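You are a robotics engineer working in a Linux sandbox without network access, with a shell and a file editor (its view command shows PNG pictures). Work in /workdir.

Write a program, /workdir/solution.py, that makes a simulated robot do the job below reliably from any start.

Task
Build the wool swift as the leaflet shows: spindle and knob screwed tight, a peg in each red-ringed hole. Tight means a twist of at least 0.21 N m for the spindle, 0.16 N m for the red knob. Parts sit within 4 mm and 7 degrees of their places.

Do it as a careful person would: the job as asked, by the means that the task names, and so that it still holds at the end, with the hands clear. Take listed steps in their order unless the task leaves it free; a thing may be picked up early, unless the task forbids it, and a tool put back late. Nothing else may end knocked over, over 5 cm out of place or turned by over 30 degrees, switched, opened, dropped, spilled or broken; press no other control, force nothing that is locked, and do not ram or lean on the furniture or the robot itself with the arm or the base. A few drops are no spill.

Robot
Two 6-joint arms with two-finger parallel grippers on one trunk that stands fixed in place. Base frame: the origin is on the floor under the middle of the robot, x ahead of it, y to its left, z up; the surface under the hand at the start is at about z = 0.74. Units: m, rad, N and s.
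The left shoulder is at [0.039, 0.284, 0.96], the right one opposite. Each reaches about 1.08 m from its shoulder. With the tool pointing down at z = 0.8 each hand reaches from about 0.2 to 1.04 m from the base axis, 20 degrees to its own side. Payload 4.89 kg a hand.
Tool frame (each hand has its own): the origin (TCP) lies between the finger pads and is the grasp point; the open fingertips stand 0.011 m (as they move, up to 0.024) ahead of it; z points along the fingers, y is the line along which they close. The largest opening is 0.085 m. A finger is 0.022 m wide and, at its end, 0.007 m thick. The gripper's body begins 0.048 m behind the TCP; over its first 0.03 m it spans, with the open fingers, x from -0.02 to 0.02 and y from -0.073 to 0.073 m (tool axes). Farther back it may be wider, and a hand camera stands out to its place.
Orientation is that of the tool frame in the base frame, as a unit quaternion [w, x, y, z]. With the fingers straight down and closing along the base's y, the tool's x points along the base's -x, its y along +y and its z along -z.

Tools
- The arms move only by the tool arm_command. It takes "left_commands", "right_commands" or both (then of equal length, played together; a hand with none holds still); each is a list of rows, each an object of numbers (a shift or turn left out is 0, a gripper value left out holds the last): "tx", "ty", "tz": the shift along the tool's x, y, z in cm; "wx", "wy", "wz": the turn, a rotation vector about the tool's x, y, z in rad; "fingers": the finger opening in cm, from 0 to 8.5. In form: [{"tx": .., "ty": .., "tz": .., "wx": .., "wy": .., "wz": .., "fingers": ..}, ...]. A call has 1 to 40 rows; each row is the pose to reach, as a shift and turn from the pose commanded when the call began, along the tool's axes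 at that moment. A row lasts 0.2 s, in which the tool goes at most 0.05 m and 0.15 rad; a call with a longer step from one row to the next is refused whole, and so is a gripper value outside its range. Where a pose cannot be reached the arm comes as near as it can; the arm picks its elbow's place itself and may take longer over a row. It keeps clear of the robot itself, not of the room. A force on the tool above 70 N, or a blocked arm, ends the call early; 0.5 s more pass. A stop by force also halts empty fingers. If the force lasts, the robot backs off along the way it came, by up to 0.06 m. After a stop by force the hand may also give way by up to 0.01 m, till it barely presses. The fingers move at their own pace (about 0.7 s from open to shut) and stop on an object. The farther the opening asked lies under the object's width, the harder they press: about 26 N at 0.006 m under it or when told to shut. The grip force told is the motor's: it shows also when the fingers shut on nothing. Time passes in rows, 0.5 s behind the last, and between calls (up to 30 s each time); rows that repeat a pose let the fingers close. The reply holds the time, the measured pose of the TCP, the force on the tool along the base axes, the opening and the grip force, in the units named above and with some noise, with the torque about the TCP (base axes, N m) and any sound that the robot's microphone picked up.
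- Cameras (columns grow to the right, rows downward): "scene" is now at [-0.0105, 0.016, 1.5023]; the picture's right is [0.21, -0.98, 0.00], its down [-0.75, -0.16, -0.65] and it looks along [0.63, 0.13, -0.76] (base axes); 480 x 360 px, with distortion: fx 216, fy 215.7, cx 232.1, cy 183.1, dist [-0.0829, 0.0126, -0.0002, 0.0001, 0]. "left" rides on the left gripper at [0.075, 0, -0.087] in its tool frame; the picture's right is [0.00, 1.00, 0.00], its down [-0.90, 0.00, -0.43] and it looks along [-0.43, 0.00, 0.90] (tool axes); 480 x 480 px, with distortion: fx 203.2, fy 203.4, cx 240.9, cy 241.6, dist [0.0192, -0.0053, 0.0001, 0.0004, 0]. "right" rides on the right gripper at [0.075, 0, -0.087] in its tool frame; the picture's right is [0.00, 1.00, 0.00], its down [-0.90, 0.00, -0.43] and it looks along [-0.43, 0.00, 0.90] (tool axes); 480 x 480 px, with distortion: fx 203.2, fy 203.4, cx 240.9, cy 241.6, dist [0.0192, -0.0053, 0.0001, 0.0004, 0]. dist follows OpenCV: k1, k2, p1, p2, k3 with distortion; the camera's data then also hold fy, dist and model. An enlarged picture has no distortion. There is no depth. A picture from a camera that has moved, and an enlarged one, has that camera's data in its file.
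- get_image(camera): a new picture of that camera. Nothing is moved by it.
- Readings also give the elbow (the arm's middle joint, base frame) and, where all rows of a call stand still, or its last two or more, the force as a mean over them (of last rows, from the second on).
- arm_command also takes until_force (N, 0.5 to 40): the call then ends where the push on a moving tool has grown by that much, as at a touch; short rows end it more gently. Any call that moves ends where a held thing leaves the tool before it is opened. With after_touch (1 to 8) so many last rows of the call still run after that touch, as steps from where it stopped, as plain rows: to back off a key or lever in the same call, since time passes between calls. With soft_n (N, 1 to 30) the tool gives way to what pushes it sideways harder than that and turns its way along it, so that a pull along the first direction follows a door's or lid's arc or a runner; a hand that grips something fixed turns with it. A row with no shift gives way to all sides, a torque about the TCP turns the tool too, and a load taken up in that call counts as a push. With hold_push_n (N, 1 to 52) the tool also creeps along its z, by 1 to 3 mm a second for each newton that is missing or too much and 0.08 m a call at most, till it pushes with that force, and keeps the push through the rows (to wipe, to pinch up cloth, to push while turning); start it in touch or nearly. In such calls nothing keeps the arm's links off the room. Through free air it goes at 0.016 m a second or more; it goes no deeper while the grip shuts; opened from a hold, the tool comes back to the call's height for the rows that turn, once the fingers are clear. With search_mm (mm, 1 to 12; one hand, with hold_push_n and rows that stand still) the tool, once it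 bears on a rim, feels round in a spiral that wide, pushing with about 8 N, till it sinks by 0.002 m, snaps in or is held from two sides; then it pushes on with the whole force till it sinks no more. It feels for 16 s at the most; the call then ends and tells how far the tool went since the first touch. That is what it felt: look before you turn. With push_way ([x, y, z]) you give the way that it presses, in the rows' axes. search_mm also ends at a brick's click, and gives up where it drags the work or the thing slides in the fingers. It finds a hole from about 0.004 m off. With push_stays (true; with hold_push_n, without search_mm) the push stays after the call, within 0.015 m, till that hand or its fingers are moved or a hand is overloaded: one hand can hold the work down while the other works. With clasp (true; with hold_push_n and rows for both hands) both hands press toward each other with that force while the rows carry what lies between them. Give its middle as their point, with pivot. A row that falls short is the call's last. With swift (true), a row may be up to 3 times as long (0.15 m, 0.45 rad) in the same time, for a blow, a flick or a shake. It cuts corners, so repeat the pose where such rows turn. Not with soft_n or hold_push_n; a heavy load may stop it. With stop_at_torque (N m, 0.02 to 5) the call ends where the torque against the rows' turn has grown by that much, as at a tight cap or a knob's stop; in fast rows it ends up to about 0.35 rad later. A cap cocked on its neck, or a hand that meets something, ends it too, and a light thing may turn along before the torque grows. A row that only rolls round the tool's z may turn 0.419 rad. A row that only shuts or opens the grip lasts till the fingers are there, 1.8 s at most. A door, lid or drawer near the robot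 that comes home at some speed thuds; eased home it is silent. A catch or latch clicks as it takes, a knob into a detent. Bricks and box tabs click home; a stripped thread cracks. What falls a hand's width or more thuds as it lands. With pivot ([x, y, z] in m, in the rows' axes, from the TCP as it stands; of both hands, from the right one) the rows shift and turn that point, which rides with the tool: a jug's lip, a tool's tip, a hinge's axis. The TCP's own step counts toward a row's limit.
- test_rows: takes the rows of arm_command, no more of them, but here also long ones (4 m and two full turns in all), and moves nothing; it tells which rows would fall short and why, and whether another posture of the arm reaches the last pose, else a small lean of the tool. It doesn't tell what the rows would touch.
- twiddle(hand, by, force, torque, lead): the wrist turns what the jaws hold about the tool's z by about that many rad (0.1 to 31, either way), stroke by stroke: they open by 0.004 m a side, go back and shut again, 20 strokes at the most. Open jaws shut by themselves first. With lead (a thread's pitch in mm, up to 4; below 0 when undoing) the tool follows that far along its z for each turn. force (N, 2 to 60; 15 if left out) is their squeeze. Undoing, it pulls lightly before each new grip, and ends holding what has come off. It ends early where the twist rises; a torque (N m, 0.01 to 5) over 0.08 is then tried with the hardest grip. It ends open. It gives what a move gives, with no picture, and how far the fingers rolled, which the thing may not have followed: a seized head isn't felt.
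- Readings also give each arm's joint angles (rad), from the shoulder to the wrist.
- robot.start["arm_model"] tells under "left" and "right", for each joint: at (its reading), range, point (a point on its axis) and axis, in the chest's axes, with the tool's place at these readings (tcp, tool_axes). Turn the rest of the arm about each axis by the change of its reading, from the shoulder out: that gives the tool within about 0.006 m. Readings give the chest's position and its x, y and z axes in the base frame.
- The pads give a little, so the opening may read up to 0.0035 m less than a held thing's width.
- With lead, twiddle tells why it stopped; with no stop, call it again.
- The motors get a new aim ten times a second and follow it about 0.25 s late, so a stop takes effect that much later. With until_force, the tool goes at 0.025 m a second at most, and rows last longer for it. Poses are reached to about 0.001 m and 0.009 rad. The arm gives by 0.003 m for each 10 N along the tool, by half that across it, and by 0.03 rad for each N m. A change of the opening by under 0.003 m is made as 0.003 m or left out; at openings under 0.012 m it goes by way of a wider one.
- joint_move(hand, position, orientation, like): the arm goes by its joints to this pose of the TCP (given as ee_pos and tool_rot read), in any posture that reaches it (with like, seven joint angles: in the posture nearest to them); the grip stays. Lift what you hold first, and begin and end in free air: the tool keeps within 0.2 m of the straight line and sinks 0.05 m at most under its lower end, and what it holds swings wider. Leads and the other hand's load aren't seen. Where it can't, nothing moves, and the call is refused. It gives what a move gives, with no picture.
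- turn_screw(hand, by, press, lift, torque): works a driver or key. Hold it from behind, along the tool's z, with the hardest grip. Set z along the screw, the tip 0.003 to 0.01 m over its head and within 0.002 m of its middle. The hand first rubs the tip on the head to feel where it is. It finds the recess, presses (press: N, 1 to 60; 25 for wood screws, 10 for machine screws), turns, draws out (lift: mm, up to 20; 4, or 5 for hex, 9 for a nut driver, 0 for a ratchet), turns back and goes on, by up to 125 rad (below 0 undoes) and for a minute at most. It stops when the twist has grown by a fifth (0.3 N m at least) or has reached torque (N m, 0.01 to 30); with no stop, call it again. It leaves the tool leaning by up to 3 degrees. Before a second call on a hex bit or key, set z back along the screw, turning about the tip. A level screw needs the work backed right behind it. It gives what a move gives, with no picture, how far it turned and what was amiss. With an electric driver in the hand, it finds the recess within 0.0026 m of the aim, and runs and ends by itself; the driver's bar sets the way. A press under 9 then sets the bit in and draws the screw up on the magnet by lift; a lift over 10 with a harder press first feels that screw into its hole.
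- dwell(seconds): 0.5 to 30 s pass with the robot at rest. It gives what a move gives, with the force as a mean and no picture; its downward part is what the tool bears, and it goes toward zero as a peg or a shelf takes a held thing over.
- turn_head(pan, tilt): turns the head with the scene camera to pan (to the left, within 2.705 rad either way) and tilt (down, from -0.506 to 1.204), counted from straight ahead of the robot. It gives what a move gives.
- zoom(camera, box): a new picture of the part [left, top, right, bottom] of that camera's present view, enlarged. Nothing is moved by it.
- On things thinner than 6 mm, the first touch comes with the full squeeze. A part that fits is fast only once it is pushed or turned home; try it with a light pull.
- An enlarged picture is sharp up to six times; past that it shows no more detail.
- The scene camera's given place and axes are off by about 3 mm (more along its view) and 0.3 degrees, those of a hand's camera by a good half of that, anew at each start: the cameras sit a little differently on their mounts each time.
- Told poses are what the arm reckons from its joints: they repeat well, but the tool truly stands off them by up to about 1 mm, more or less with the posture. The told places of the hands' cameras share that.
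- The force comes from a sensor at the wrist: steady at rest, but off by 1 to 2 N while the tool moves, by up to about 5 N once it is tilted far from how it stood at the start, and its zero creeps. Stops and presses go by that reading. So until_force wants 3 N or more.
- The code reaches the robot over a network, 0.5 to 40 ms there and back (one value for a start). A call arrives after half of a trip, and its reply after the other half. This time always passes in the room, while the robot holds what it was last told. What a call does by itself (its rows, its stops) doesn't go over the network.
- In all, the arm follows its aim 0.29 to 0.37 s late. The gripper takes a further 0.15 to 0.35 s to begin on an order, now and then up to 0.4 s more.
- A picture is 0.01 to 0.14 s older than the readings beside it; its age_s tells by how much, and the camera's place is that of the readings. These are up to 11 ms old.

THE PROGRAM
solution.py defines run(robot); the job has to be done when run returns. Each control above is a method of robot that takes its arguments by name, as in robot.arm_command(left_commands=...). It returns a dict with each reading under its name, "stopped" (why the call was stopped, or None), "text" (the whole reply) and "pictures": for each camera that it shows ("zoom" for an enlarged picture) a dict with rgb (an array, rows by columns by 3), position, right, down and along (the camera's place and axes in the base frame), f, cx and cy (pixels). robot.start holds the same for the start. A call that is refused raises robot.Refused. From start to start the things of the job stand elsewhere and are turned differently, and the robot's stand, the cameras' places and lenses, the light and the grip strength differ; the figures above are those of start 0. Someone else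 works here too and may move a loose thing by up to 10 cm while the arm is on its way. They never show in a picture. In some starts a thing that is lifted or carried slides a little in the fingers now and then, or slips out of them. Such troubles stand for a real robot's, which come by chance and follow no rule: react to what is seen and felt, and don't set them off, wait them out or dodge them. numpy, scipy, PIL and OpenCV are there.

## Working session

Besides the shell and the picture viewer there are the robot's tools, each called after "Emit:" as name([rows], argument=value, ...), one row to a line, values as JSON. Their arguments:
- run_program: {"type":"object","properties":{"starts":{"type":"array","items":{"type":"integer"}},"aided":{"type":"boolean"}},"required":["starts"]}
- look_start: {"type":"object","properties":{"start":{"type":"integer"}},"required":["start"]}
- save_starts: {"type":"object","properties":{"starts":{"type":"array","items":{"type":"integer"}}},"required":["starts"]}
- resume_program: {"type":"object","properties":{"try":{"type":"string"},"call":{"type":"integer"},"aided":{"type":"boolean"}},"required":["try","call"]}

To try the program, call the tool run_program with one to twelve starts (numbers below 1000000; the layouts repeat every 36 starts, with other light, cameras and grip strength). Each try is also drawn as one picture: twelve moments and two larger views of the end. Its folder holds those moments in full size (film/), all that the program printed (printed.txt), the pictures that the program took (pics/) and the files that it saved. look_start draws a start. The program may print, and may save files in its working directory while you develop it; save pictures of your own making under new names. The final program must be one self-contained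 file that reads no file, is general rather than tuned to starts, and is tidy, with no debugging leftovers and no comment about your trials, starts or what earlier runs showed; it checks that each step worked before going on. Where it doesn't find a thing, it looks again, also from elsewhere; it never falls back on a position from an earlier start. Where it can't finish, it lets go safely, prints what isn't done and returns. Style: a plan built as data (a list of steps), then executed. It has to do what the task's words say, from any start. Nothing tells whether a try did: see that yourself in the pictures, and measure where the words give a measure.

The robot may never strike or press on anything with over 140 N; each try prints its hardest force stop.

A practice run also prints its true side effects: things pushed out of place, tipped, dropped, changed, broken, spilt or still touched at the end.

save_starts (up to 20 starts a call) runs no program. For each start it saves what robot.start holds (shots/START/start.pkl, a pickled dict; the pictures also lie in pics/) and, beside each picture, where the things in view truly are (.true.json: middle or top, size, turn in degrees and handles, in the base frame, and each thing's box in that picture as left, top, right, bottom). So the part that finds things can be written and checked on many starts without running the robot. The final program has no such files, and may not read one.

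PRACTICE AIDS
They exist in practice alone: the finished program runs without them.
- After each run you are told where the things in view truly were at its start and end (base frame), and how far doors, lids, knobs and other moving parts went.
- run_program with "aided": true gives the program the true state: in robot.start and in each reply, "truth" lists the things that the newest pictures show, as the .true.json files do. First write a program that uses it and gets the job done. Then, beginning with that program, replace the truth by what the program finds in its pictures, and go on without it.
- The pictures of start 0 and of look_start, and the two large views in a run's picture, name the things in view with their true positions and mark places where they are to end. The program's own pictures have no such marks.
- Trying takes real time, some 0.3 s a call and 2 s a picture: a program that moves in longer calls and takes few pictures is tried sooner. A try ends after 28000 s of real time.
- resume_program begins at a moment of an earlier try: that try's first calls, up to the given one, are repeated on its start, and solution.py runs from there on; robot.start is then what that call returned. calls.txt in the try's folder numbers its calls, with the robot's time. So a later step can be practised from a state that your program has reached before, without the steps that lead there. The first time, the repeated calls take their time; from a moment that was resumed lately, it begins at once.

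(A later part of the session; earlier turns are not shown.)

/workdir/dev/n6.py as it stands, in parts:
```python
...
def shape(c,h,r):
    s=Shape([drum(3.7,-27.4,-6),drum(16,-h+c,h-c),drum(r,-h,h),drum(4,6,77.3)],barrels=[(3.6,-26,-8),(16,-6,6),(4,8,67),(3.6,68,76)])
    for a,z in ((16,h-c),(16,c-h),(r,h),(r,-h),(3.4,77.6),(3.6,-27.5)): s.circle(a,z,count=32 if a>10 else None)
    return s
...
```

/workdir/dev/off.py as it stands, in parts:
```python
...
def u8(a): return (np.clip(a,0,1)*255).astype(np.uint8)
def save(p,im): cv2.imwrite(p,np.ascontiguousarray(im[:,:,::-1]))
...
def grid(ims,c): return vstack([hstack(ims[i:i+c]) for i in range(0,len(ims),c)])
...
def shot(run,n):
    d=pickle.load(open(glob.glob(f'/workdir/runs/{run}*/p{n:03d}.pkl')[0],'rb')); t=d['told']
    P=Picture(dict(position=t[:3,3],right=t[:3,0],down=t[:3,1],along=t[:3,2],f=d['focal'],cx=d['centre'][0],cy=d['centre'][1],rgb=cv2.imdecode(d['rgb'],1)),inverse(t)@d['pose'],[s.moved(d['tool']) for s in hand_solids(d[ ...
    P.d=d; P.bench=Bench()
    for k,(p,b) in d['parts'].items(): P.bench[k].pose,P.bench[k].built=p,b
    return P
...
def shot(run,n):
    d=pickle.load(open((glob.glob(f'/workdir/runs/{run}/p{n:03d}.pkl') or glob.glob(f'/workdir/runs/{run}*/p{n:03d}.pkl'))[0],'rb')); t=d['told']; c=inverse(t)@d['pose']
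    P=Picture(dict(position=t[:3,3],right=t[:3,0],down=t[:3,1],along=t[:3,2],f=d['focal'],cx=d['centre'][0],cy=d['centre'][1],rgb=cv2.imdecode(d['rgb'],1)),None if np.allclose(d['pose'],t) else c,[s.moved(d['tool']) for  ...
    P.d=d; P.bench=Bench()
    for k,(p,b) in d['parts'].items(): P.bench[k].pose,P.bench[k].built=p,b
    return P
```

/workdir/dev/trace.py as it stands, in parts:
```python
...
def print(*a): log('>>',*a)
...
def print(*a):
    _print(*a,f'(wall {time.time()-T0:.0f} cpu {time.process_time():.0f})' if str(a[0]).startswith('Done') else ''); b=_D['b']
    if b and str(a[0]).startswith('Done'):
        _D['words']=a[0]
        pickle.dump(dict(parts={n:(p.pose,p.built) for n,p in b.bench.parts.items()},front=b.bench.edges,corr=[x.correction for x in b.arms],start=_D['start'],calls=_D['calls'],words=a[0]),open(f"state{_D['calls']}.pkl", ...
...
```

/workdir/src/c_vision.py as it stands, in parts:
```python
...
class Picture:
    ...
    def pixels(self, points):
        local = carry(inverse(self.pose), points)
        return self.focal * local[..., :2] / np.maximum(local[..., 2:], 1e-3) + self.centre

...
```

```bash
cd /workdir && awk '/DROP/{f=1} f' runs/037_start37/log.txt | grep -E "DROP|>>|spot|GAVE|loose|NO|MOVED|STOP|plan" | cut -c1-210 | head -130
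```

```text
[229 686s] DROP knob 0.34 [0.565 0.046 0.837]
[229 686s] >> Trouble: TEST. 
[241 710s] >> Looking for the knob. 
[248 726s]   spot knob p63-66 9s [0.627 0.043 0.752] err(1.3 -1.0 -0.5) tilt180; [0.627 0.043 0.752] err(1.3 -1.0 -0.5) tilt180; 
[248 726s]   plan knob r w34/50 lean53 yaw-45 [0.627 0.043 0.752] VIA [ 0.66 -0.  ]
[250 764s]   plan knob r w34/50 lean53 yaw-45 [0.628 0.043 0.752] VIA [ 0.66 -0.  ]
[260 814s]   plan knob l w34/50 lean36 yaw60 [0.661 0.    0.756] 
[263 827s]   track ov070 knob NO 0.51/55 (-0.0 0.8 -0.5) (-2.2) err(-2.4 -0.6 -1.0) tilt89 colour 1.00
[263 827s]   loose knob True 0.74 tilt 87 err(1.1 -1.6 -7.2) tilt89
[263 827s]   plan knob l w34/50 lean36 yaw59 [ 0.664 -0.001  0.75 ] 
[305 918s] >> Trouble: the knob does not go in. 
[321 958s]   plan knob l w34/50 lean36 yaw-60 [0.613 0.    0.756] 
[323 963s]   track ov081 knob NO 0.76/55 (0.4 2.1 -0.2) (0.2) err(0.3 -3.8 -1.0) tilt89 colour 1.00
[323 963s]   loose knob False 0.52 tilt 90 err(0.3 -3.8 -1.0) tilt89
[323 963s] >> Looking for the knob. 
[330 979s]   spot knob p82-85 10s [0.616 0.001 0.756] err(3.3 -2.6 -1.0) tilt89; [0.612 0.    0.752] err(-0.9 -3.6 -4.5) tilt89; 
[330 979s]   plan knob l w34/50 lean36 yaw-65 [0.616 0.001 0.756] 
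[333 1002s]   plan knob l w34/50 lean36 yaw-60 [0.613 0.002 0.756] 
[352 1042s] >> Done: set the red knob on the spindle. (wall 1340 cpu 287)
[370 1253s]   STOP twiddle it turns too hard, or the strokes slip, at about 0.39 N m
[384 1274s] >> Done: screw the knob tight. (wall 1874 cpu 288)
[398 1312s] >> Done: set the arms between the feet. (wall 1908 cpu 289)
[398 1312s]   plan peg 1 r w19/35 lean0 yaw-0 [ 0.794 -0.141  0.764] 
[401 1324s]   plan peg 1 r w19/35 lean0 yaw-0 [ 0.795 -0.142  0.764] 
[408 1337s] DROP peg 1 0.11 [ 0.757 -0.074  0.884]
[408 1337s] >> Trouble: TEST. 
[420 1360s] >> Looking for the peg 1. 
[427 1375s]   spot peg 1 p102-105 6s [ 0.451 -0.056  0.748] err(-321.0 119.9 -55.0) tilt25; [ 0.87  -0.057  0.772] err(-12.5 24.7 -25.0); 
[427 1375s]   plan NONE peg 1 [ 0.451 -0.056  0.748]
[427 1375s]   plan NONE peg 1 [ 0.87  -0.057  0.772]
[427 1375s]   plan NONE peg 1 [0.467 0.022 0.748]
[441 1405s]   spot peg 1 p106-113 8s [ 0.358 -0.012  0.748] err(-451.4 129.8 -55.0) tilt25; [ 0.569 -0.421  0.748] err(-240.3 -281.0 -55.0) tilt25; 
[441 1405s]   plan peg 1 l w19/35 lean36 yaw179 [ 0.358 -0.012  0.748] 
[442 1419s] >> Trouble: no clear way for the left arm. 
[453 1438s]   plan peg 1 l w19/35 lean36 yaw179 [ 0.358 -0.012  0.748] 
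[455 1446s]   track ov119 peg 1 NO 0.26/71 (-8.1 -17.7 -0.0) (14.3) err(-451.4 129.8 -55.0) tilt25 colour 0.70
[455 1446s]   loose peg 1 False 0.14 tilt 89 err(-451.4 129.8 -55.0) tilt25
[455 1446s] >> Looking for the peg 1. 
[455 1446s] >> Trouble: no clear way for the left arm. 
[467 1469s]   plan peg 1 l w19/35 lean36 yaw179 [ 0.358 -0.012  0.748] 
[469 1477s]   track ov125 peg 1 NO 0.19/72 (-7.6 -20.1 0.0) (11.0) err(-451.4 129.8 -55.0) tilt25 colour 0.72
[469 1477s]   loose peg 1 False 0.11 tilt 89 err(-451.4 129.8 -55.0) tilt25
[469 1477s] >> Looking for the peg 1. 
[469 1477s] >> Trouble: no clear way for the left arm. 
[481 1501s] GAVE UP peg 1
[481 1501s] >> Done: put in the first peg. (wall 2070 cpu 316)
[481 1501s]   plan peg 2 r w19/35 lean0 yaw15 [ 0.794 -0.081  0.764] 
[484 1513s]   plan peg 2 r w19/35 lean0 yaw15 [ 0.794 -0.081  0.764] 
[491 1526s] DROP peg 2 0.27 [0.57  0.024 0.824]
[491 1526s] >> Trouble: TEST. 
[503 1550s] >> Looking for the peg 2. 
[510 1565s]   spot peg 2 p138-141 6s [ 0.643 -0.04   0.748] err(0.8 -0.6 -0.0) tilt89; [ 0.579 -0.026  0.748] err(3.8 -1.0 -0.0) tilt89; 
[510 1565s]   plan NONE peg 2 [ 0.643 -0.04   0.748]
[510 1565s]   plan NONE peg 2 [ 0.579 -0.026  0.748]
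[510 1565s]   plan NONE peg 2 [ 0.562 -0.02   0.748]
[524 1595s]   spot peg 2 p142-149 8s [ 0.641 -0.039  0.748] err(-1.5 0.0 -0.0) tilt89; [ 0.563 -0.02   0.748] err(-12.2 2.4 -0.0) tilt89; 
[524 1595s]   plan NONE peg 2 [ 0.641 -0.039  0.748]
[524 1595s]   plan NONE peg 2 [ 0.563 -0.02   0.748]
[524 1595s]   plan NONE peg 2 [0.526 0.024 0.748]
[540 1633s]   spot peg 2 p150-159 9s [ 0.642 -0.039  0.748] err(-0.6 -0.3 -0.0) tilt89; [ 0.564 -0.021  0.748] err(-11.4 2.1 -0.0) tilt89; 
[540 1633s]   plan NONE peg 2 [ 0.642 -0.039  0.748]
[540 1633s]   plan NONE peg 2 [ 0.564 -0.021  0.748]
[540 1633s]   plan peg 2 l w19/35 lean46 yaw-178 [ 0.858 -0.165  0.772] 
[542 1650s]   track ov160 peg 2 NO 0.36/113 (6.1 -4.7 0.2) (-1.9) err(-25.5 -25.0 -25.0) colour 0.98
[542 1650s]   loose peg 2 False 0.26 tilt 89 err(-25.5 -25.0 -25.0)
[542 1650s] >> Trouble: the peg 2 was not found where a hand can take it. 
[554 1674s] >> Looking for the peg 2. 
[561 1688s]   spot peg 2 p166-169 6s [ 0.643 -0.04   0.748] err(0.4 -0.6 -0.0) tilt89; [ 0.565 -0.02   0.748] err(-10.9 2.2 -0.0) tilt89; 
[561 1688s]   plan NONE peg 2 [ 0.643 -0.04   0.748]
[561 1688s]   plan NONE peg 2 [ 0.565 -0.02   0.748]
[561 1688s]   plan peg 2 l w14/30 lean0 yaw-47 [ 0.734 -0.066  0.772] VIA [ 0.61 -0.  ]
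[564 1720s]   track ov170 peg 2 NO 0.38/112 (-0.7 -0.5 -0.0) (0.3) err(-6.7 8.4 -0.0) tilt89 colour 1.00
[564 1720s]   loose peg 2 False 0.53 tilt 89 err(-6.7 8.4 -0.0) tilt89
[577 1740s]   spot peg 2 p171-178 7s [ 0.641 -0.039  0.748] err(-1.5 0.2 -0.0) tilt89; [ 0.563 -0.021  0.748] err(-12.3 3.7 -0.0) tilt89; 
[577 1740s]   plan NONE peg 2 [ 0.641 -0.039  0.748]
[577 1740s]   plan NONE peg 2 [ 0.563 -0.021  0.748]
[577 1740s]   plan NONE peg 2 [ 0.632 -0.043  0.77 ]
[593 1776s]   spot peg 2 p179-188 8s [ 0.642 -0.039  0.748] err(-0.5 -0.4 -0.0) tilt89; [ 0.564 -0.021  0.748] err(-11.4 2.0 -0.0) tilt89; 
[593 1776s]   plan NONE peg 2 [ 0.642 -0.039  0.748]
[593 1776s]   plan NONE peg 2 [ 0.564 -0.021  0.748]
[593 1776s]   plan peg 2 r w19/35 lean36 yaw133 [ 0.787 -0.126  0.772] 
[596 1796s]   track ov189 peg 2 NO 0.65/117 (0.8 1.1 0.7) (-0.0) err(-0.3 -0.4 -0.0) tilt89 colour 1.00
[596 1796s]   loose peg 2 True 0.79 tilt 90 err(0.4 0.8 2.4) tilt89
[596 1796s]   plan peg 2 r w19/35 lean36 yaw133 [ 0.788 -0.124  0.775] 
[609 1822s] >> Done: put in the second peg. (wall 2378 cpu 391)
[609 1822s]   plan peg 3 r w19/35 lean0 yaw15 [ 0.849 -0.141  0.764] 
[611 1827s]   plan peg 3 r w19/35 lean0 yaw15 [ 0.849 -0.141  0.764] 
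[618 1843s] DROP peg 3 0.71 [0.523 0.246 0.882]
[618 1843s] >> Trouble: TEST. 
[632 1870s]   track ov200 peg 3 NO 0.26/68 (-3.8 -3.9 -0.1) (0.0) err(-40.1 47.4 97.2) tilt112 colour 0.20
[632 1870s] >> Trouble: the peg 3 does not sit in its place. 
[632 1870s] >> Looking for the peg 3. 
[638 1877s]   spot peg 3 p201-204 5s [ 0.642 -0.04   0.748] err(-0.9 -0.5 -0.0) tilt89; [ 0.564 -0.021  0.748] err(-11.9 2.1 -0.0) tilt89; 
[638 1877s]   plan NONE peg 3 [ 0.642 -0.04   0.748]
[638 1877s]   plan NONE peg 3 [ 0.564 -0.021  0.748]
[638 1877s]   plan NONE peg 3 [0.574 0.188 0.775]
[651 1902s]   spot peg 3 p205-212 7s [ 0.641 -0.039  0.748] err(-1.5 -0.1 -0.0) tilt89; [ 0.563 -0.021  0.748] err(-12.6 3.3 -0.0) tilt89; 
[651 1902s]   plan NONE peg 3 [ 0.641 -0.039  0.748]
[651 1902s]   plan NONE peg 3 [ 0.563 -0.021  0.748]
[651 1902s]   plan peg 3 r w19/35 lean36 yaw179 [0.358 0.413 0.748] 
[653 1916s] >> Trouble: the right arm fell short of its goal. 
[654 1917s] >> Trouble: the right arm fell short of its goal. 
[655 1917s] >> Trouble: the right arm fell short of its goal. 
[656 1918s] >> Trouble: the right arm fell short of its goal. 
[657 1920s] GAVE UP peg 3
[657 1920s] >> Done: put in the third peg. (wall 2468 cpu 410)
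[657 1920s]   plan peg 4 r w19/35 lean0 yaw15 [ 0.849 -0.081  0.764] 
[660 1929s]   plan peg 4 r w19/35 lean0 yaw15 [ 0.848 -0.081  0.764] 
[667 1942s] DROP peg 4 0.61 [ 0.529 -0.028  0.883]
[667 1942s] >> Trouble: TEST. 
[681 1967s]   track ov220 peg 4 NO 0.29/61 (1.1 4.5 -0.0) (0.0) err(-95.6 -24.9 100.8) tilt73 colour 0.60
[681 1967s] >> Trouble: the peg 4 does not sit in its place. 
[681 1967s] >> Looking for the peg 4. 
[688 1982s]   spot peg 4 p221-224 5s [0.584 0.005 0.748] err(1.2 -0.9 -0.0) tilt89; [ 0.649 -0.015  0.748] err(-0.1 -0.5 -0.0) tilt89; 
[688 1982s]   plan peg 4 r w14/30 lean36 yaw-18 [0.584 0.005 0.748] 
[690 1994s]   track ov225 peg 4 NO 0.51/107 (-2.5 -0.1 0.1) (1.9) err(1.2 -0.9 -0.0) tilt89 colour 1.00
[690 1994s]   loose peg 4 False 0.45 tilt 89 err(1.2 -0.9 -0.0) tilt89
[690 1994s]   plan peg 4 r w14/30 lean0 yaw164 [ 0.649 -0.015  0.748] VIA [ 0.61 -0.  ]
[693 2011s]   track ov226 peg 4 NO 0.75/113 (1.2 0.1 0.4) (-0.0) err(-0.1 -0.5 -0.0) tilt89 colour 0.85
[693 2011s]   loose peg 4 True 0.91 tilt 88 err(1.0 -0.4 0.2) tilt89
[693 2011s]   plan peg 4 r w14/30 lean0 yaw164 [ 0.65  -0.015  0.748] VIA [ 0.61 -0.  ]
[696 2024s]   track ov227 peg 4 NO 0.70/111 (0.0 0.2 -0.1) (0.0) err(1.0 -0.4 0.2) tilt89 colour 0.54
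[696 2024s]   loose peg 4 True 0.81 tilt 89 err(1.2 -0.3 0.5) tilt89
[701 2035s] >> Trouble: something is in the way of the peg 4. 
[705 2042s] >> Trouble: something is in the way of the peg 4. 
[718 2067s] >> Looking for the peg 4. 
[725 2082s]   spot peg 4 p235-238 4s [ 0.621 -0.004  0.748] err(4.5 1.6 -8.0) tilt100; [ 0.601 -0.013  0.748] err(-12.9 -9.5 -8.0) tilt100; 
[725 2082s]   plan peg 4 r w14/30 lean0 yaw39 [ 0.621 -0.004  0.748] VIA [0.61 0.  ]
[727 2101s]   track ov239 peg 4 NO 0.75/112 (-3.0 -0.7 -0.6) (-1.3) err(4.5 1.6 -8.0) tilt100 colour 0.99
[727 2101s]   loose peg 4 True 0.82 tilt 100 err(0.5 -0.9 0.9) tilt100
```

View /workdir/runs/037_start37/film.png

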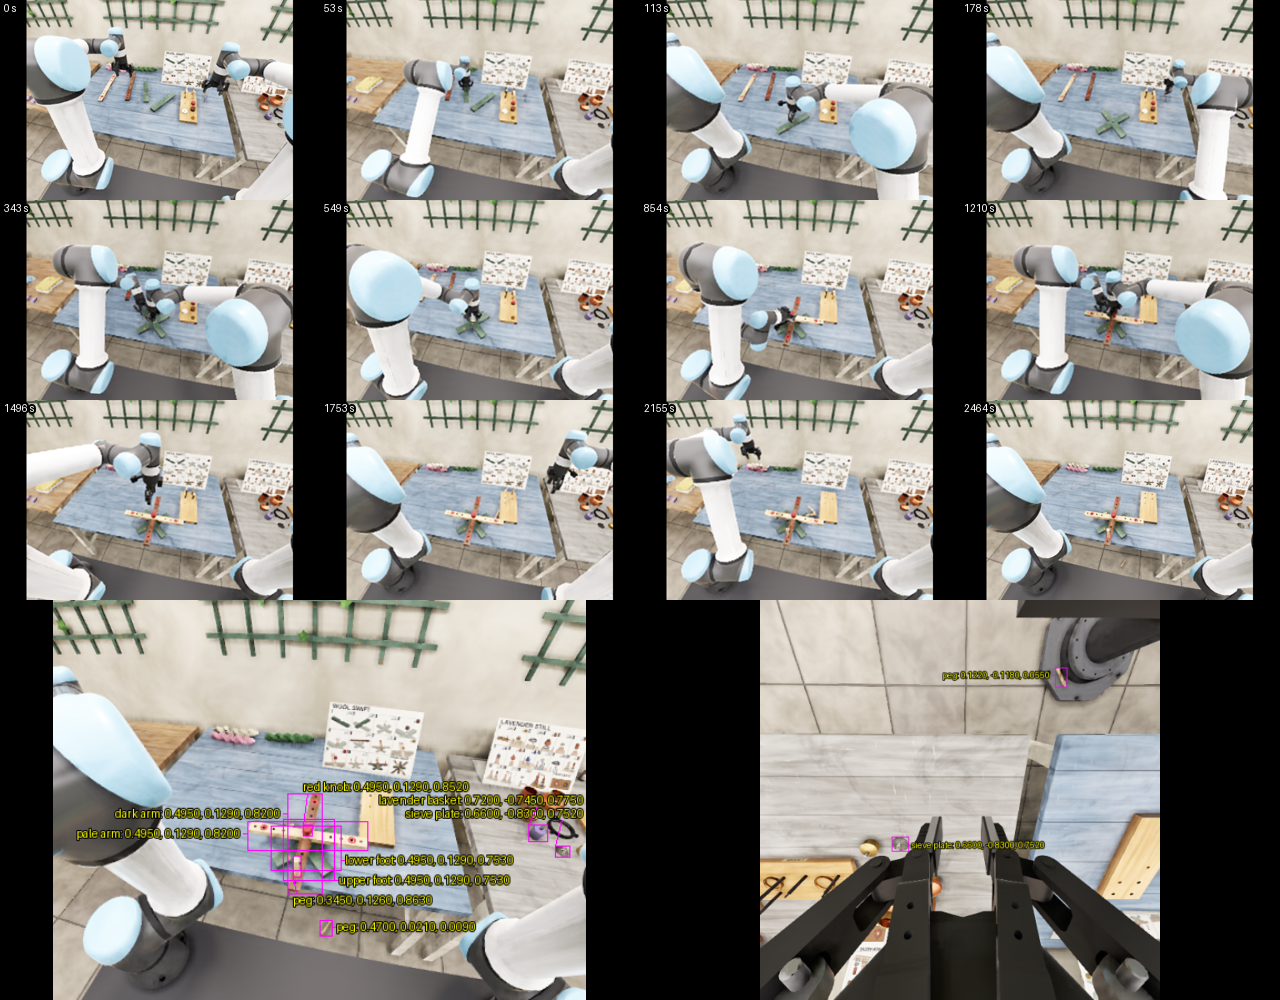

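```bash
cd /workdir && awk '/DROP/{f=1} f' runs/037_start37/log.txt | grep -E "DROP|>>|spot|GAVE|loose|NO|MOVED|STOP|plan" | cut -c1-170 | tail -n +131 | head -40; awk '/DROP/{f=1} f' runs/037_start38/log.txt | cut -c1-150 | tail -n 22; sed -n '/\[263 827s\]/,/\[352 1042s\]/p' runs/037_start37/log.txt | cut -c1-130 | grep -E "feel|grasp|Trou"
```

```text
[727 2101s]   plan NONE peg 4 [ 0.617 -0.006  0.764]
[727 2101s]   plan peg 4 r w14/30 lean0 yaw34 [ 0.601 -0.013  0.748] VIA [ 0.61 -0.  ]
[729 2133s]   track ov240 peg 4 NO 0.53/113 (0.1 -1.3 0.2) (0.5) err(-12.9 -9.5 -8.0) tilt100 colour 0.98
[729 2133s]   loose peg 4 False 0.38 tilt 89 err(-12.9 -9.5 -8.0) tilt100
[729 2133s]   plan peg 4 r w14/30 lean36 yaw-141 [0.68  0.044 0.748] 
[732 2141s]   track ov241 peg 4 NO 0.62/107 (-1.5 -1.6 0.3) (-1.4) err(10.5 6.5 -8.0) tilt100 colour 1.00
[732 2141s]   loose peg 4 False 0.40 tilt 89 err(10.5 6.5 -8.0) tilt100
[746 2167s]   spot peg 4 p242-249 7s [0.683 0.048 0.748] err(13.3 10.3 -8.0) tilt100; [0.668 0.038 0.748] err(-0.7 -0.9 -8.0) tilt100; 
[746 2167s]   plan peg 4 r w19/35 lean36 yaw-142 [0.683 0.048 0.748] 
[748 2182s]   track ov250 peg 4 NO 0.78/117 (-2.5 -3.1 0.4) (-0.4) err(13.3 10.3 -8.0) tilt100 colour 1.00
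[748 2182s]   loose peg 4 False 0.48 tilt 89 err(13.3 10.3 -8.0) tilt100
[748 2182s]   plan peg 4 r w14/30 lean36 yaw-138 [0.668 0.038 0.748] 
[750 2184s]   track ov251 peg 4 NO 0.50/107 (3.5 -1.2 0.3) (-4.6) err(-0.7 -0.9 -8.0) tilt100 colour 1.00
[750 2184s]   loose peg 4 True 0.63 tilt 95 err(-2.4 -2.8 2.2) tilt100
[750 2184s]   plan peg 4 r w14/30 lean46 yaw-142 [0.668 0.034 0.762] 
[753 2189s]   track ov252 peg 4 NO 0.65/99 (-0.3 -0.3 -0.2) (0.5) err(-3.4 -2.8 2.2) tilt100 colour 0.69
[753 2189s]   loose peg 4 True 0.56 tilt 88 err(-3.3 -3.1 2.7) tilt100
[869 2338s] >> Trouble: the peg 4 does not go in. 
[870 2339s] >> Trouble: there is no room to set the peg 4 down. 
[885 2378s]   track ov261 peg 4 NO 0.27/68 (0.7 5.0 -0.0) (0.0) err(-96.2 -29.3 99.8) tilt110 colour 0.47
[885 2378s] >> Trouble: the peg 4 does not sit in its place. 
[885 2378s] >> Looking for the peg 4. 
[892 2394s]   spot peg 4 p262-265 4s [ 0.618 -0.035  0.773] err(3.8 -13.6 10.6) tilt110; [0.573 0.032 0.776] err(-2.5 -4.2 10.9) tilt110; 
[892 2394s]   plan peg 4 r w14/30 lean0 yaw125 [ 0.618 -0.035  0.773] VIA [0.61 0.  ]
[894 2410s]   track ov266 peg 4 NO 0.69/111 (9.2 2.3 -0.3) (4.9) err(3.8 -13.6 10.6) tilt110 colour 1.00
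[894 2410s]   loose peg 4 True 0.55 tilt 78 err(9.2 -10.4 2.0) tilt110
[894 2410s]   plan peg 4 r w14/30 lean24 yaw132 [ 0.626 -0.028  0.759] 
[897 2416s]   track ov267 peg 4 NO 0.66/104 (0.3 1.3 -0.1) (0.8) err(9.2 -10.4 2.0) tilt110 colour 0.52
[897 2416s]   loose peg 4 True 0.58 tilt 81 err(7.4 -7.6 -1.3) tilt110
[906 2436s]   track ov269 peg 4 NO 0.30/46 (-4.6 2.9 -0.1) (0.0) err(152.1 -148.0 0.8) colour 0.68
[906 2436s] >> Trouble: the peg 4 does not sit in its place. 
[917 2457s] GAVE UP peg 4
[917 2457s] >> Done: put in the fourth peg. (wall 4387 cpu 1764)
[919 2459s] >> Done: check the arms' angle. (wall 4389 cpu 1764)
[920 2464s] >> Done: move the hands clear. (wall 4392 cpu 1764)
[346 982s]   feel l 4 hit (-0.1 0.5 6.4) F [0 1 2]
[348 988s]   feel l 4 hit (1.3 -0.4 5.3) F [ 2 -1  2]
[350 993s]   feel l 4 hit (-0.7 -0.1 6.3) F [1 0 2]
[352 999s]   feel l 4 hit (0.1 -0.0 6.6) F [1 0 3]
[354 1000s]   grasp ov093 knob 1.00/43 (-0.2 -0.5 0.3) (0.1 0.0 -0.1) err(1.4 -0.6 -0.7) tilt1
[354 1000s]   track ov093 pale arm OK 0.97/335 (-0.4 0.1 -0.4) (-0.0) err(-2.2 2.0 -0.0) yaw0.3 
[356 1004s]   feel l 4 hit (-0.5 0.2 6.2) F [0 1 3]
[358 1010s]   feel l 4 hit (0.1 -0.1 6.3) F [0 1 2]
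[360 1015s]   feel l 4 hit (0.1 0.3 6.3) F [0 0 2]
[362 1021s]   feel l 4 hit (-0.6 -0.3 6.6) F [1 0 3]
[364 1023s]   grasp ov094 knob 1.00/43 (0.0 0.0 0.2) (0.0 -0.3 -0.1) err(1.5 -1.3 -0.8) tilt1
[364 1023s]   track ov094 pale arm OK 0.84/338 (0.2 -0.2 -0.6) (0.1) err(-2.0 1.8 -0.0) yaw0.4 
[366 1026s]   settle 2 (0.2 0.2 -0.2) (0.2 -0.0 -0.1)
[367 1027s]   feel l 4 hit (-0.2 0.3 6.3) F [0 1 2]
[369 1033s]   feel l 4 hit (0.2 -0.1 6.1) F [0 0 2]
[371 1039s]   feel l 4 hit (0.5 0.1 6.2) F [0 1 2]
[373 1044s]   feel l 4 hit (0.2 0.3 6.3) F [0 1 2]
[374 1046s] >> Trouble: the knob does not go in. 
[377 1061s]   grasp ov095 knob 0.92/42 (-1.1 -1.9 0.4) (0.0 0.3 -0.0) err(-1.8 1.1 -2.3) tilt91
[378 1064s]   feel l 4 hit (0.1 0.2 10.8) F [1 0 1]
[390 1087s]   track ov100 lower foot OK 0.79/148 (-0.1 -0.3 -0.1) (-0.0) err(-2.3 1.7 0.0) yaw-0.1 
[390 1087s] >> Not done: set the red knob on the spindle; screw the knob tight; set the arms between the feet; put in the first peg; put in the second
[265 832s]   feel l 4 free (0.2 0.1 -0.1) F [ 0  0 -1]
[270 843s]   grasp ov072 knob 1.00/45 (-0.6 -0.3 -0.1) (0.0 0.2 -0.0) err(5.3 -3.7 -0.2) tilt1
[274 850s]   feel l 4 hit (-0.1 -0.1 6.4) F [-1  0 -1]
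[276 855s]   feel l 4 hit (0.3 0.3 6.4) F [-1  0  0]
[278 861s]   feel l 4 hit (0.7 -0.1 6.6) F [-1  0  0]
[280 866s]   feel l 4 hit (-0.9 -0.2 6.3) F [-1  0  0]
[282 868s]   grasp ov073 knob 0.93/45 (0.1 0.1 -0.1) (0.0 0.3 -0.0) err(6.0 -3.2 -0.8) tilt1
[286 874s]   feel l 4 hit (-0.3 0.2 6.5) F [-1  0  0]
[288 880s]   feel l 4 hit (0.4 -0.0 6.1) F [-1  0  0]
[290 886s]   feel l 4 hit (0.5 -0.3 6.2) F [-1  0  0]
[292 891s]   feel l 4 hit (-0.7 0.4 6.4) F [-1  0  0]
[294 893s]   grasp ov074 knob 0.92/45 (0.0 -0.3 -0.2) (0.0 -0.3 -0.0) err(5.6 -3.3 -0.7) tilt1
[298 899s]   feel l 4 hit (-0.4 0.1 6.4) F [-1  0  0]
[300 905s]   feel l 4 hit (0.4 -0.1 6.3) F [-1  0  0]
[302 911s]   feel l 4 hit (0.6 0.1 6.0) F [-1  0  0]
[304 916s]   feel l 4 hit (-0.4 -0.2 6.5) F [-1  0  1]
[305 918s] >> Trouble: the knob does not go in. 
[308 932s]   grasp ov075 knob 0.52/43 0.97/44 (-0.6 0.5 -3.3) (0.0 -0.3 -0.0) err(0.7 -1.9 -4.4) tilt91
[309 937s]   feel l 4 hit (-0.2 0.2 8.2) F [ 0 -1  1]
[335 1007s]   feel l 4 free (0.3 0.1 -0.1) F [0 0 0]
[340 1017s]   grasp ov088 knob 0.86/47 (1.8 -0.1 0.1) (-0.1 1.0 0.1) err(-0.1 -0.0 -0.0) tilt2
[343 1022s]   feel l 4 hit (0.1 0.0 7.0) F [-1  0  0]
[345 1028s]   feel l 4 hit (-1.1 0.5 5.9) F [-2  1  0]
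[347 1033s]   feel l 4 hit (1.0 -0.5 6.0) F [-3  1  0]
[349 1039s]   feel l 4 hit (0.2 0.5 3.0) F [-2  1  0]
```

```bash
cd /workdir && grep -l "slipped" runs/0[23]*/log.txt | while read f; do echo "== $f"; grep -B3 -A0 "slipped" $f | grep -v "of its own" | cut -c1-170 | head -8; done 2>/dev/null | head -60; cat dev/mont.py
```

```text
== runs/036_start18/log.txt
[564 1407s]   feel l 4 hit (1.2 -0.9 5.3) F [-1  0  2]
[566 1412s]   feel l 4 hit (1.3 0.1 5.3) F [2 0 3]
[568 1418s]   feel l 4 hit (3.1 -0.8 10.9) F [ 1 -1  1]
[568 1418s] >> Trouble: the knob slipped out of the fingers. 
import sys
from PIL import Image, ImageDraw
def mont(files,out,cols=3,scale=1.0,label=True):
    ims=[Image.open(f).convert('RGB') for f in files]
    w=int(max(i.width for i in ims)*scale);h=int(max(i.height for i in ims)*scale)
    rows=(len(ims)+cols-1)//cols
    M=Image.new('RGB',(w*cols,h*rows))
    for k,(i,f) in enumerate(zip(ims,files)):
        i=i.resize((int(i.width*scale),int(i.height*scale)),Image.LANCZOS)
        if label:
            d=ImageDraw.Draw(i); t='/'.join(f.split('/')[-3:]); d.rectangle([0,0,6*len(t),11],fill=(0,0,0)); d.text((1,0),t,fill=(255,255,0))
        M.paste(i,((k%cols)*w,(k//cols)*h))
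    M.save(out)
if __name__=='__main__':
    mont(sys.argv[4:],sys.argv[1],int(sys.argv[2]),float(sys.argv[3]))
```

```bash
cd /workdir && for f in runs/0[23]*/log.txt; do grep -q DROP $f && continue; grep -E "STOP|TEXT" $f | grep -v "of its own" | grep -iE "left the|leaves|slid|thud|slip|fell" | grep -v twiddle | cut -c1-170 | sed "s|^|$(basename $(dirname $f)) |" | head -4; done | head -30; python3 dev/mont.py /tmp/m.png 3 0.6 runs/037_start38/ov081.jpg runs/037_start38/ov080.jpg runs/037_start38/ov068.jpg runs/037_start37/ov072.jpg runs/037_start37/ov225.jpg runs/037_start37/ov226.jpg
```

```text
030_start3 [177 579s]   STOP arm_command stopped in row 7 (left hand): the held thing left the tool; the commanded pose is now the measured one
030_start3 [177 579s]   TEXT heard: thud
033_start16 [85 227s]   STOP arm_command stopped in row 6 (left hand): the held thing left the tool; the commanded pose is now the measured one
033_start16 [222 725s]   STOP arm_command stopped in row 7 (left hand): the held thing left the tool; the commanded pose is now the measured one
033_start17 [23 66s]   STOP arm_command stopped in row 7 (left hand): the held thing left the tool; the commanded pose is now the measured one
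033_start17 [197 630s]   STOP arm_command stopped in row 11 (left hand): the held thing left the tool; the commanded pose is now the measured one
033_start17 [242 710s]   STOP arm_command stopped in row 5 (left hand): the held thing left the tool; the commanded pose is now the measured one
033_start17 [242 710s]   TEXT heard: thud
```

View /tmp/m.png

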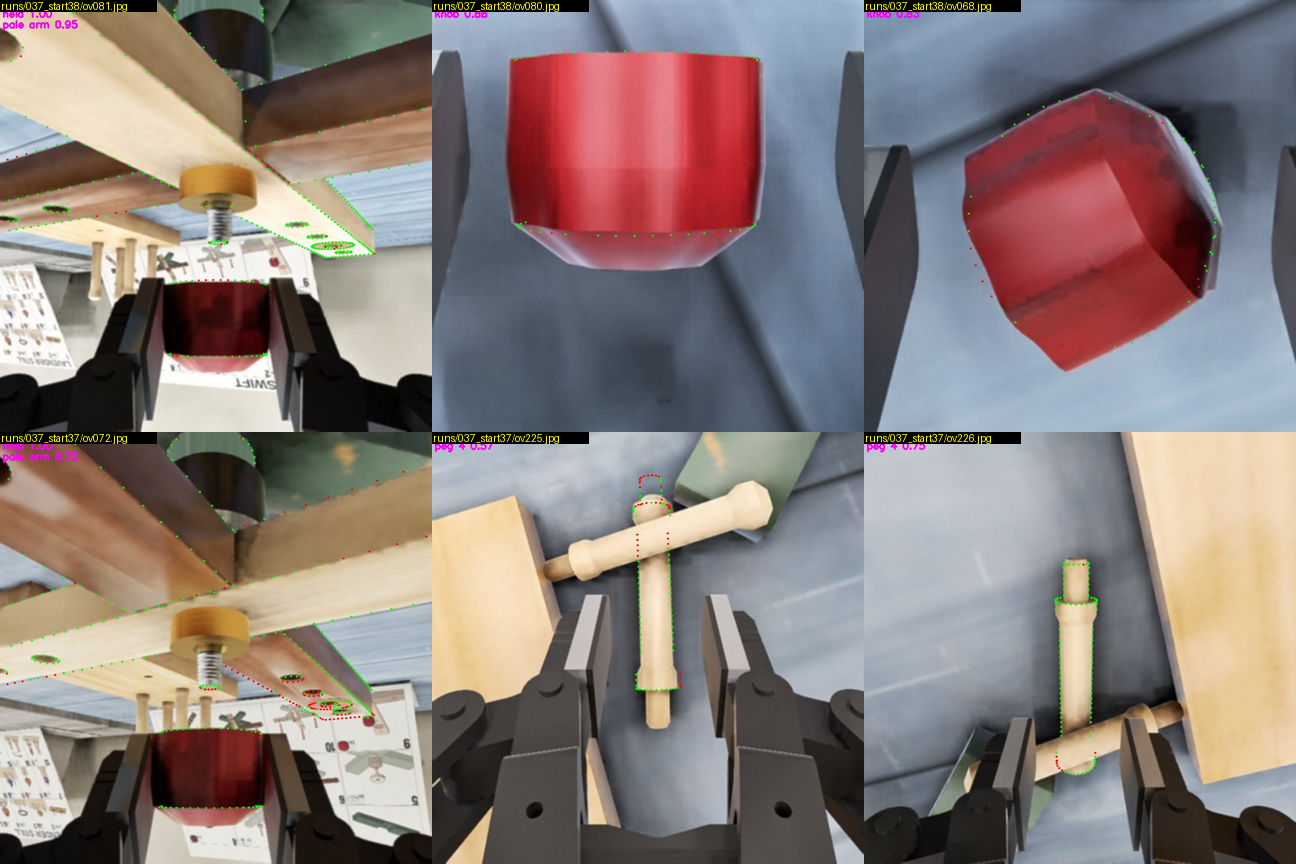

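```bash
cd /workdir && for r in 030_start3 033_start16 033_start17; do grep -v "of its own" runs/$r/log.txt | grep -B2 -A7 "left the tool" | grep -vE "TEXT|lower foot OK|^--" | cut -c1-150; done
```

```text
[174 573s]   track ov049 dark arm OK 0.94/112 (-0.0 -0.3 0.2) (0.0) err(2.0 -1.2 0.0) yaw0.6 
[175 575s]   shut l (36.1) 44.3
[177 579s]   STOP arm_command stopped in row 7 (left hand): the held thing left the tool; the commanded pose is now the measured one
[177 579s] >> Trouble: the left arm was stopped on its way: stopped in row 7 (left hand): the held thing left the tool; the commanded pose is now the 
[189 599s] >> Looking for the dark arm. 
[195 608s]   plan dark arm l w36/52 lean0 yaw-8 [0.788 0.405 0.749] 
[197 616s]   track ov059 dark arm OK 0.93/130 (-0.1 -1.8 0.1) (-0.1) err(1.7 -1.1 0.0) yaw0.3 
[197 616s]   plan dark arm l w36/52 lean0 yaw-8 [0.788 0.403 0.749] 
[199 620s]   feel l 4 free (0.2 -0.1 0.1) F [0.0, -0.3, 0.4]
[200 620s]   track ov060 dark arm OK 0.93/112 (0.1 0.1 0.2) (-0.0) err(1.9 -1.0 0.0) yaw0.3 
[83 224s]   track ov030 spindle OK 0.93/160 (0.1 -0.0 -0.2) (0.1) err(-0.4 -0.6 0.6) tilt100 
[84 225s]   shut l (8.1) 30.9
[85 227s]   STOP arm_command stopped in row 6 (left hand): the held thing left the tool; the commanded pose is now the measured one
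[85 227s] >> Trouble: the left arm was stopped on its way: stopped in row 6 (left hand): the held thing left the tool; the commanded pose is now the m
[99 251s]   track ov036 upper foot OK 0.98/103 (-0.0 -0.0 -0.3) (-0.1) err(-0.2 -0.7 0.0) yaw-0.2 
[99 251s]   track ov036 spindle NO 0.13/124 (-5.2 2.7 -0.1) (0.0) err(-236.2 88.3 52.5) tilt100 colour 0.32
[99 251s] >> Looking for the spindle. 
[106 267s]   plan spindle l w8/24 lean53 yaw83 [0.696 0.057 0.757] 
[109 281s]   track ov041 spindle OK 0.82/137 (1.5 -0.2 -0.1) (0.3) err(-0.1 -0.8 -0.5) tilt100 
[109 281s]   plan spindle l w8/24 lean53 yaw83 [0.697 0.057 0.757] 
[219 719s]   track ov061 pale arm OK 1.00/100 (0.4 -0.4 0.5) (-0.0) err(-0.7 -1.1 0.0) yaw-0.3 
[220 721s]   shut l (35.9) 30.9
[222 725s]   STOP arm_command stopped in row 7 (left hand): the held thing left the tool; the commanded pose is now the measured one
[222 725s] >> Trouble: the left arm was stopped on its way: stopped in row 7 (left hand): the held thing left the tool; the commanded pose is now the 
[236 746s]   track ov067 dark arm OK 0.95/84 (0.5 0.1 -0.4) (0.1) err(-0.7 -0.2 -0.0) yaw0.1 
[236 746s]   track ov067 pale arm NO 0.27/55 (-4.1 0.7 0.1) (-0.2) err(-239.7 -293.2 71.0) yaw-6.9 colour 0.00
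[236 746s] >> Looking for the pale arm. 
[242 755s]   plan pale arm l w36/52 lean0 yaw-9 [0.701 0.463 0.749] 
[244 762s]   track ov072 pale arm OK 1.00/112 (0.8 -1.1 0.3) (-0.0) err(-0.4 -0.9 -0.0) yaw-0.4 
[244 762s]   plan pale arm l w36/52 lean0 yaw-9 [0.702 0.462 0.749] 
[21 62s]   shut l (44.9) 42.7
[23 66s]   STOP arm_command stopped in row 7 (left hand): the held thing left the tool; the commanded pose is now the measured one
[23 66s] >> Trouble: the left arm was stopped on its way: stopped in row 7 (left hand): the held thing left the tool; the commanded pose is now the me
[26 70s] >> Looking for the lower foot. 
[33 87s]   plan lower foot l w45/61 lean0 yaw5 [0.821 0.225 0.753] 
[35 94s]   plan lower foot l w45/61 lean0 yaw5 [0.825 0.227 0.753] 
[37 98s]   feel l 4 free (0.5 0.3 0.9) F [0 0 0]
[39 100s]   shut l (45.1) 42.2
[194 624s]   track ov052 pale arm OK 1.00/102 (0.1 0.1 0.1) (0.0) err(1.6 1.3 0.0) yaw-0.6 
[195 626s]   shut l (36.1) 43.4
[197 630s]   STOP arm_command stopped in row 11 (left hand): the held thing left the tool; the commanded pose is now the measured one
[197 630s] >> Trouble: the left arm was stopped on its way: stopped in row 11 (left hand): the held thing left the tool; the commanded pose is now the
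[211 651s]   track ov058 dark arm OK 0.97/87 (0.4 -0.4 -0.8) (0.0) err(1.7 1.0 -0.0) yaw-0.3 
[211 651s]   track ov058 pale arm NO 0.23/75 (-3.8 1.8 0.2) (-0.8) err(-192.3 -283.0 71.0) yaw-11.3 colour 0.00
[211 651s] >> Looking for the pale arm. 
[217 659s]   plan pale arm l w36/52 lean0 yaw10 [0.621 0.456 0.749] 
[219 667s]   track ov063 pale arm OK 1.00/114 (-0.3 -0.1 0.2) (-0.1) err(1.0 1.5 0.0) yaw-0.4 
[219 667s]   plan pale arm l w36/52 lean0 yaw10 [0.621 0.455 0.749] 
[239 704s]   track ov068 collar OK 1.00/84 (0.3 -0.2 0.4) (0.0) err(1.3 0.6 0.5) 
[240 706s]   shut l (24.9) 43.1
[242 710s]   STOP arm_command stopped in row 5 (left hand): the held thing left the tool; the commanded pose is now the measured one
[242 710s] >> Trouble: the left arm was stopped on its way: stopped in row 5 (left hand): the held thing left the tool; the commanded pose is now the 
[256 730s]   track ov074 pale arm OK 1.00/150 (-0.1 0.1 -0.0) (0.0) err(1.3 1.5 -0.0) yaw-0.3 
[256 730s]   track ov074 collar NO 0.26/76 (3.0 -5.2 -0.0) (0.0) err(-90.6 312.5 65.5) colour 0.00
[256 730s] >> Looking for the collar. 
[263 744s]   plan collar l w26/42 lean0 yaw-30 [ 0.519 -0.141  0.768] 
[266 758s]   track ov079 collar OK 1.00/84 (-0.6 1.4 0.2) (0.0) err(0.9 1.4 0.5) 
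[266 758s]   plan collar l w26/42 lean0 yaw-30 [ 0.519 -0.14   0.768] 
```

```bash
cd /workdir/dev && cat > p2.py <<'E'
from off import *
ims=[]
for n in (102,103,104,105,138,139,140,141,160,170):
    P=shot('037_start37',n)
    T=[t for t in P.d['truth'] if t['name']=='peg']
    if n in (102,138): print(n,[(t['centre'],t['tilt'],t['yaw']) for t in T])
    c=P.pixels(np.array([[0.8,-0.13,0.79]]))[0]
    im=u8(P.rgb)
    if n<150:
        if not (0<c[0]<im.shape[1] and 0<c[1]<im.shape[0]): continue
        x,y=np.clip(c.astype(int)-110,0,np.array(im.shape[1::-1])-220); im=im[y:y+220,x:x+220]
    ims.append(cv2.resize(im,(420,420),interpolation=cv2.INTER_CUBIC))
save('a.png',grid(ims,3))
E
python3 p2.py; grep -v "of its own" ../runs/037_start37/log.txt | sed -n '/\[651 1902s\]/,/\[657 1920s\]/p' | cut -c1-330 | tail -12; sed -n '652,658p' ../runs/037_start37/calls.txt | cut -c1-200
```

```text
102 [([0.848, -0.081, 0.798], 0, -90.0), ([0.849, -0.141, 0.798], 0, -90.0), ([0.793, -0.081, 0.798], 0, -90.0), ([0.775, -0.141, 0.804], 25, -79.0)]
138 [([0.848, -0.081, 0.798], 0, -90.0), ([0.849, -0.141, 0.798], 0, -90.0), ([0.609, -0.031, 0.749], 89, 76.0), ([0.774, -0.141, 0.804], 25, -79.0)]
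[651 1902s]   plan NONE peg 3 [ 0.563 -0.021  0.748]
[651 1902s]   plan peg 3 r w19/35 lean36 yaw179 [0.358 0.413 0.748] 
[652 1915s]   TEXT right hand out of reach, approached as far as the arm can: row 24 (row 24: the arm would meet the other arm; short by 0.029 m and 0.122 rad)
[653 1916s]   TEXT right hand out of reach, approached as far as the arm can: row 1 (row 1: the arm would meet the other arm; short by 0.028 m and 0.105 rad)
[653 1916s] >> Trouble: the right arm fell short of its goal. 
[654 1917s]   TEXT right hand out of reach, approached as far as the arm can: row 1 (row 1: the arm would meet the other arm; short by 0.012 m and 0.0 rad)
[654 1917s] >> Trouble: the right arm fell short of its goal. 
[655 1917s]   TEXT right hand out of reach, approached as far as the arm can: row 1 (row 1: the arm would meet the other arm; short by 0.012 m and 0.0 rad)
[655 1917s] >> Trouble: the right arm fell short of its goal. 
[656 1918s]   TEXT right hand out of reach, approached as far as the arm can: row 1 (row 1: the arm would meet the other arm; short by 0.012 m and 0.0 rad)
[656 1918s] >> Trouble: the right arm fell short of its goal. 
[657 1920s] GAVE UP peg 3
652 1915.0 s arm_command
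653 1915.8 s arm_command
654 1916.6 s arm_command
655 1917.4 s arm_command
656 1918.2 s arm_command
657 1919.8 s arm_command
658 1922.2 s arm_command
```

View /workdir/dev/a.png

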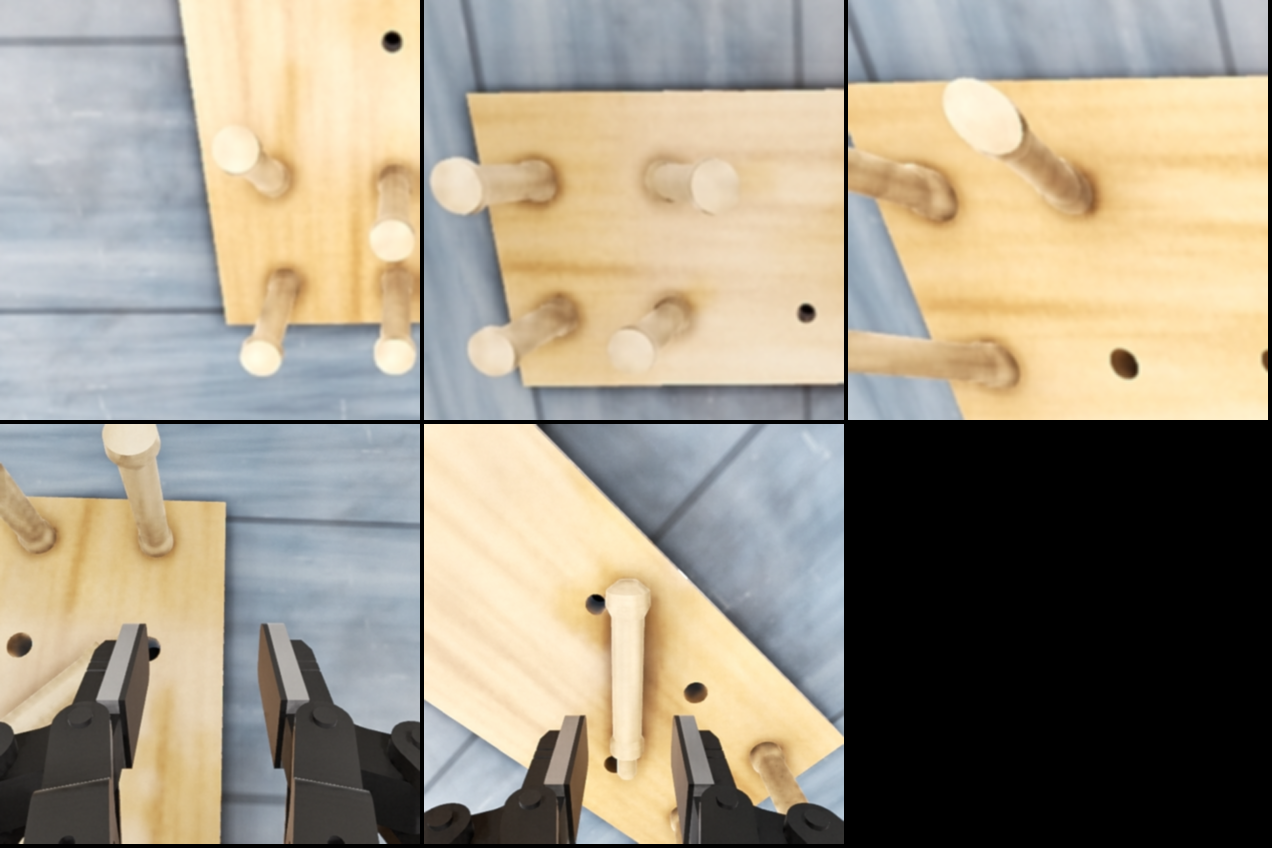

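```bash
cd /workdir && for f in runs/03[0-3]*/log.txt; do echo "$(basename $(dirname $f)): $(grep -E "Trouble|MOVED|Looking|VIA" $f | grep -v 'left the tool' | sed -E 's/^\[[0-9]+ ([0-9]+)s\] +(>> )?/\1 /' | cut -c1-75 | head -7 | tr '\n' '|')"; done
```

```text
030_start0: 170 Looking for the spindle. |
030_start2: 156 plan spindle r w32/48 lean0 yaw-23 [ 0.822 -0.082  0.757] VIA [0.66 0. |181 plan spindle r w32/48 lean0 yaw-24 [ 0.824 -0.081  0.757] VIA [0.66 0. |292 Trouble: the spindle does not go in. |404 Trouble: the spindle does not go in. |795 Trouble: the lower foot is not where it was. |821 Looking for the spacer. |935 Trouble: the spacer was not found. |
030_start3: 208 Trouble: the feet are not where they were. |599 Looking for the dark arm. |754 Looking for the knob. |810 Trouble: the feet are not where they were. |839 Trouble: the feet are not where they were. |
031_start4: 
031_start5: 
031_start6: 156 plan spindle r w32/48 lean12 yaw50 [0.871 0.004 0.757] VIA [0.71 0.05]|176 plan spindle r w32/48 lean12 yaw54 [0.874 0.006 0.757] VIA [0.71 0.05]|727 Trouble: the dark arm does not go in. |
031_start7: 48 Looking for the lower foot. |56 MOVED spindle (88.3 -44.4 0.0) (0.4)|169 plan spindle l w14/30 lean10 yaw-91 [0.669 0.447 0.757] VIA [0.62 0.25]|179 Looking for the spindle. |190 plan spindle l w14/30 lean10 yaw-93 [0.588 0.45  0.757] VIA [0.57 0.25]|199 plan spindle l w14/30 lean10 yaw-91 [0.625 0.448 0.757] VIA [0.57 0.25]|226 plan spindle l w32/48 lean0 yaw37 [0.864 0.15  0.757] VIA [0.71 0.1 ]|
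032_start10: 147 plan spindle r w32/48 lean0 yaw90 [ 0.934 -0.287  0.757] VIA [ 0.66 -0.|166 plan spindle r w32/48 lean0 yaw89 [ 0.934 -0.288  0.757] VIA [ 0.66 -0.|
032_start11: 
032_start12: 
032_start13: 
032_start8: 152 plan spindle r w14/30 lean15 yaw81 [ 0.624 -0.207  0.757] VIA [ 0.45 -0|175 plan spindle r w14/30 lean15 yaw78 [ 0.623 -0.211  0.757] VIA [ 0.45 -0|502 Looking for the spacer. |
032_start9: 
033_start14: 
033_start15: 58 Looking for the lower foot. |90 Trouble: something is in the way of the lower foot. |93 Trouble: there is no room to set the lower foot down. |97 Trouble: there is no room to set the lower foot down. |102 Trouble: there is no room to set the lower foot down. |107 Trouble: there is no room to set the lower foot down. |116 Looking for the lower foot. |
033_start16: 152 plan spindle r w8/24 lean12 yaw-128 [ 0.942 -0.08   0.757] VIA [0.71 0.|173 plan spindle r w8/24 lean12 yaw-134 [ 0.952 -0.088  0.757] VIA [0.71 0.|251 Looking for the spindle. |746 Looking for the pale arm. |
033_start17: 70 Looking for the lower foot. |651 Looking for the pale arm. |730 Looking for the collar. |
033_start18: 175 MOVED spindle (2.5 -13.3 0.0) (6.4)|447 Looking for the spacer. |456 MOVED parts board (12.6 18.3 0.0) (-0.1)|547 Looking for the bearing ring. |701 Looking for the collar. |788 Looking for the knob. |1140 Looking for the peg 1. |
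033_start19: 160 MOVED spindle (11.8 3.1 0.0) (7.1)|
```

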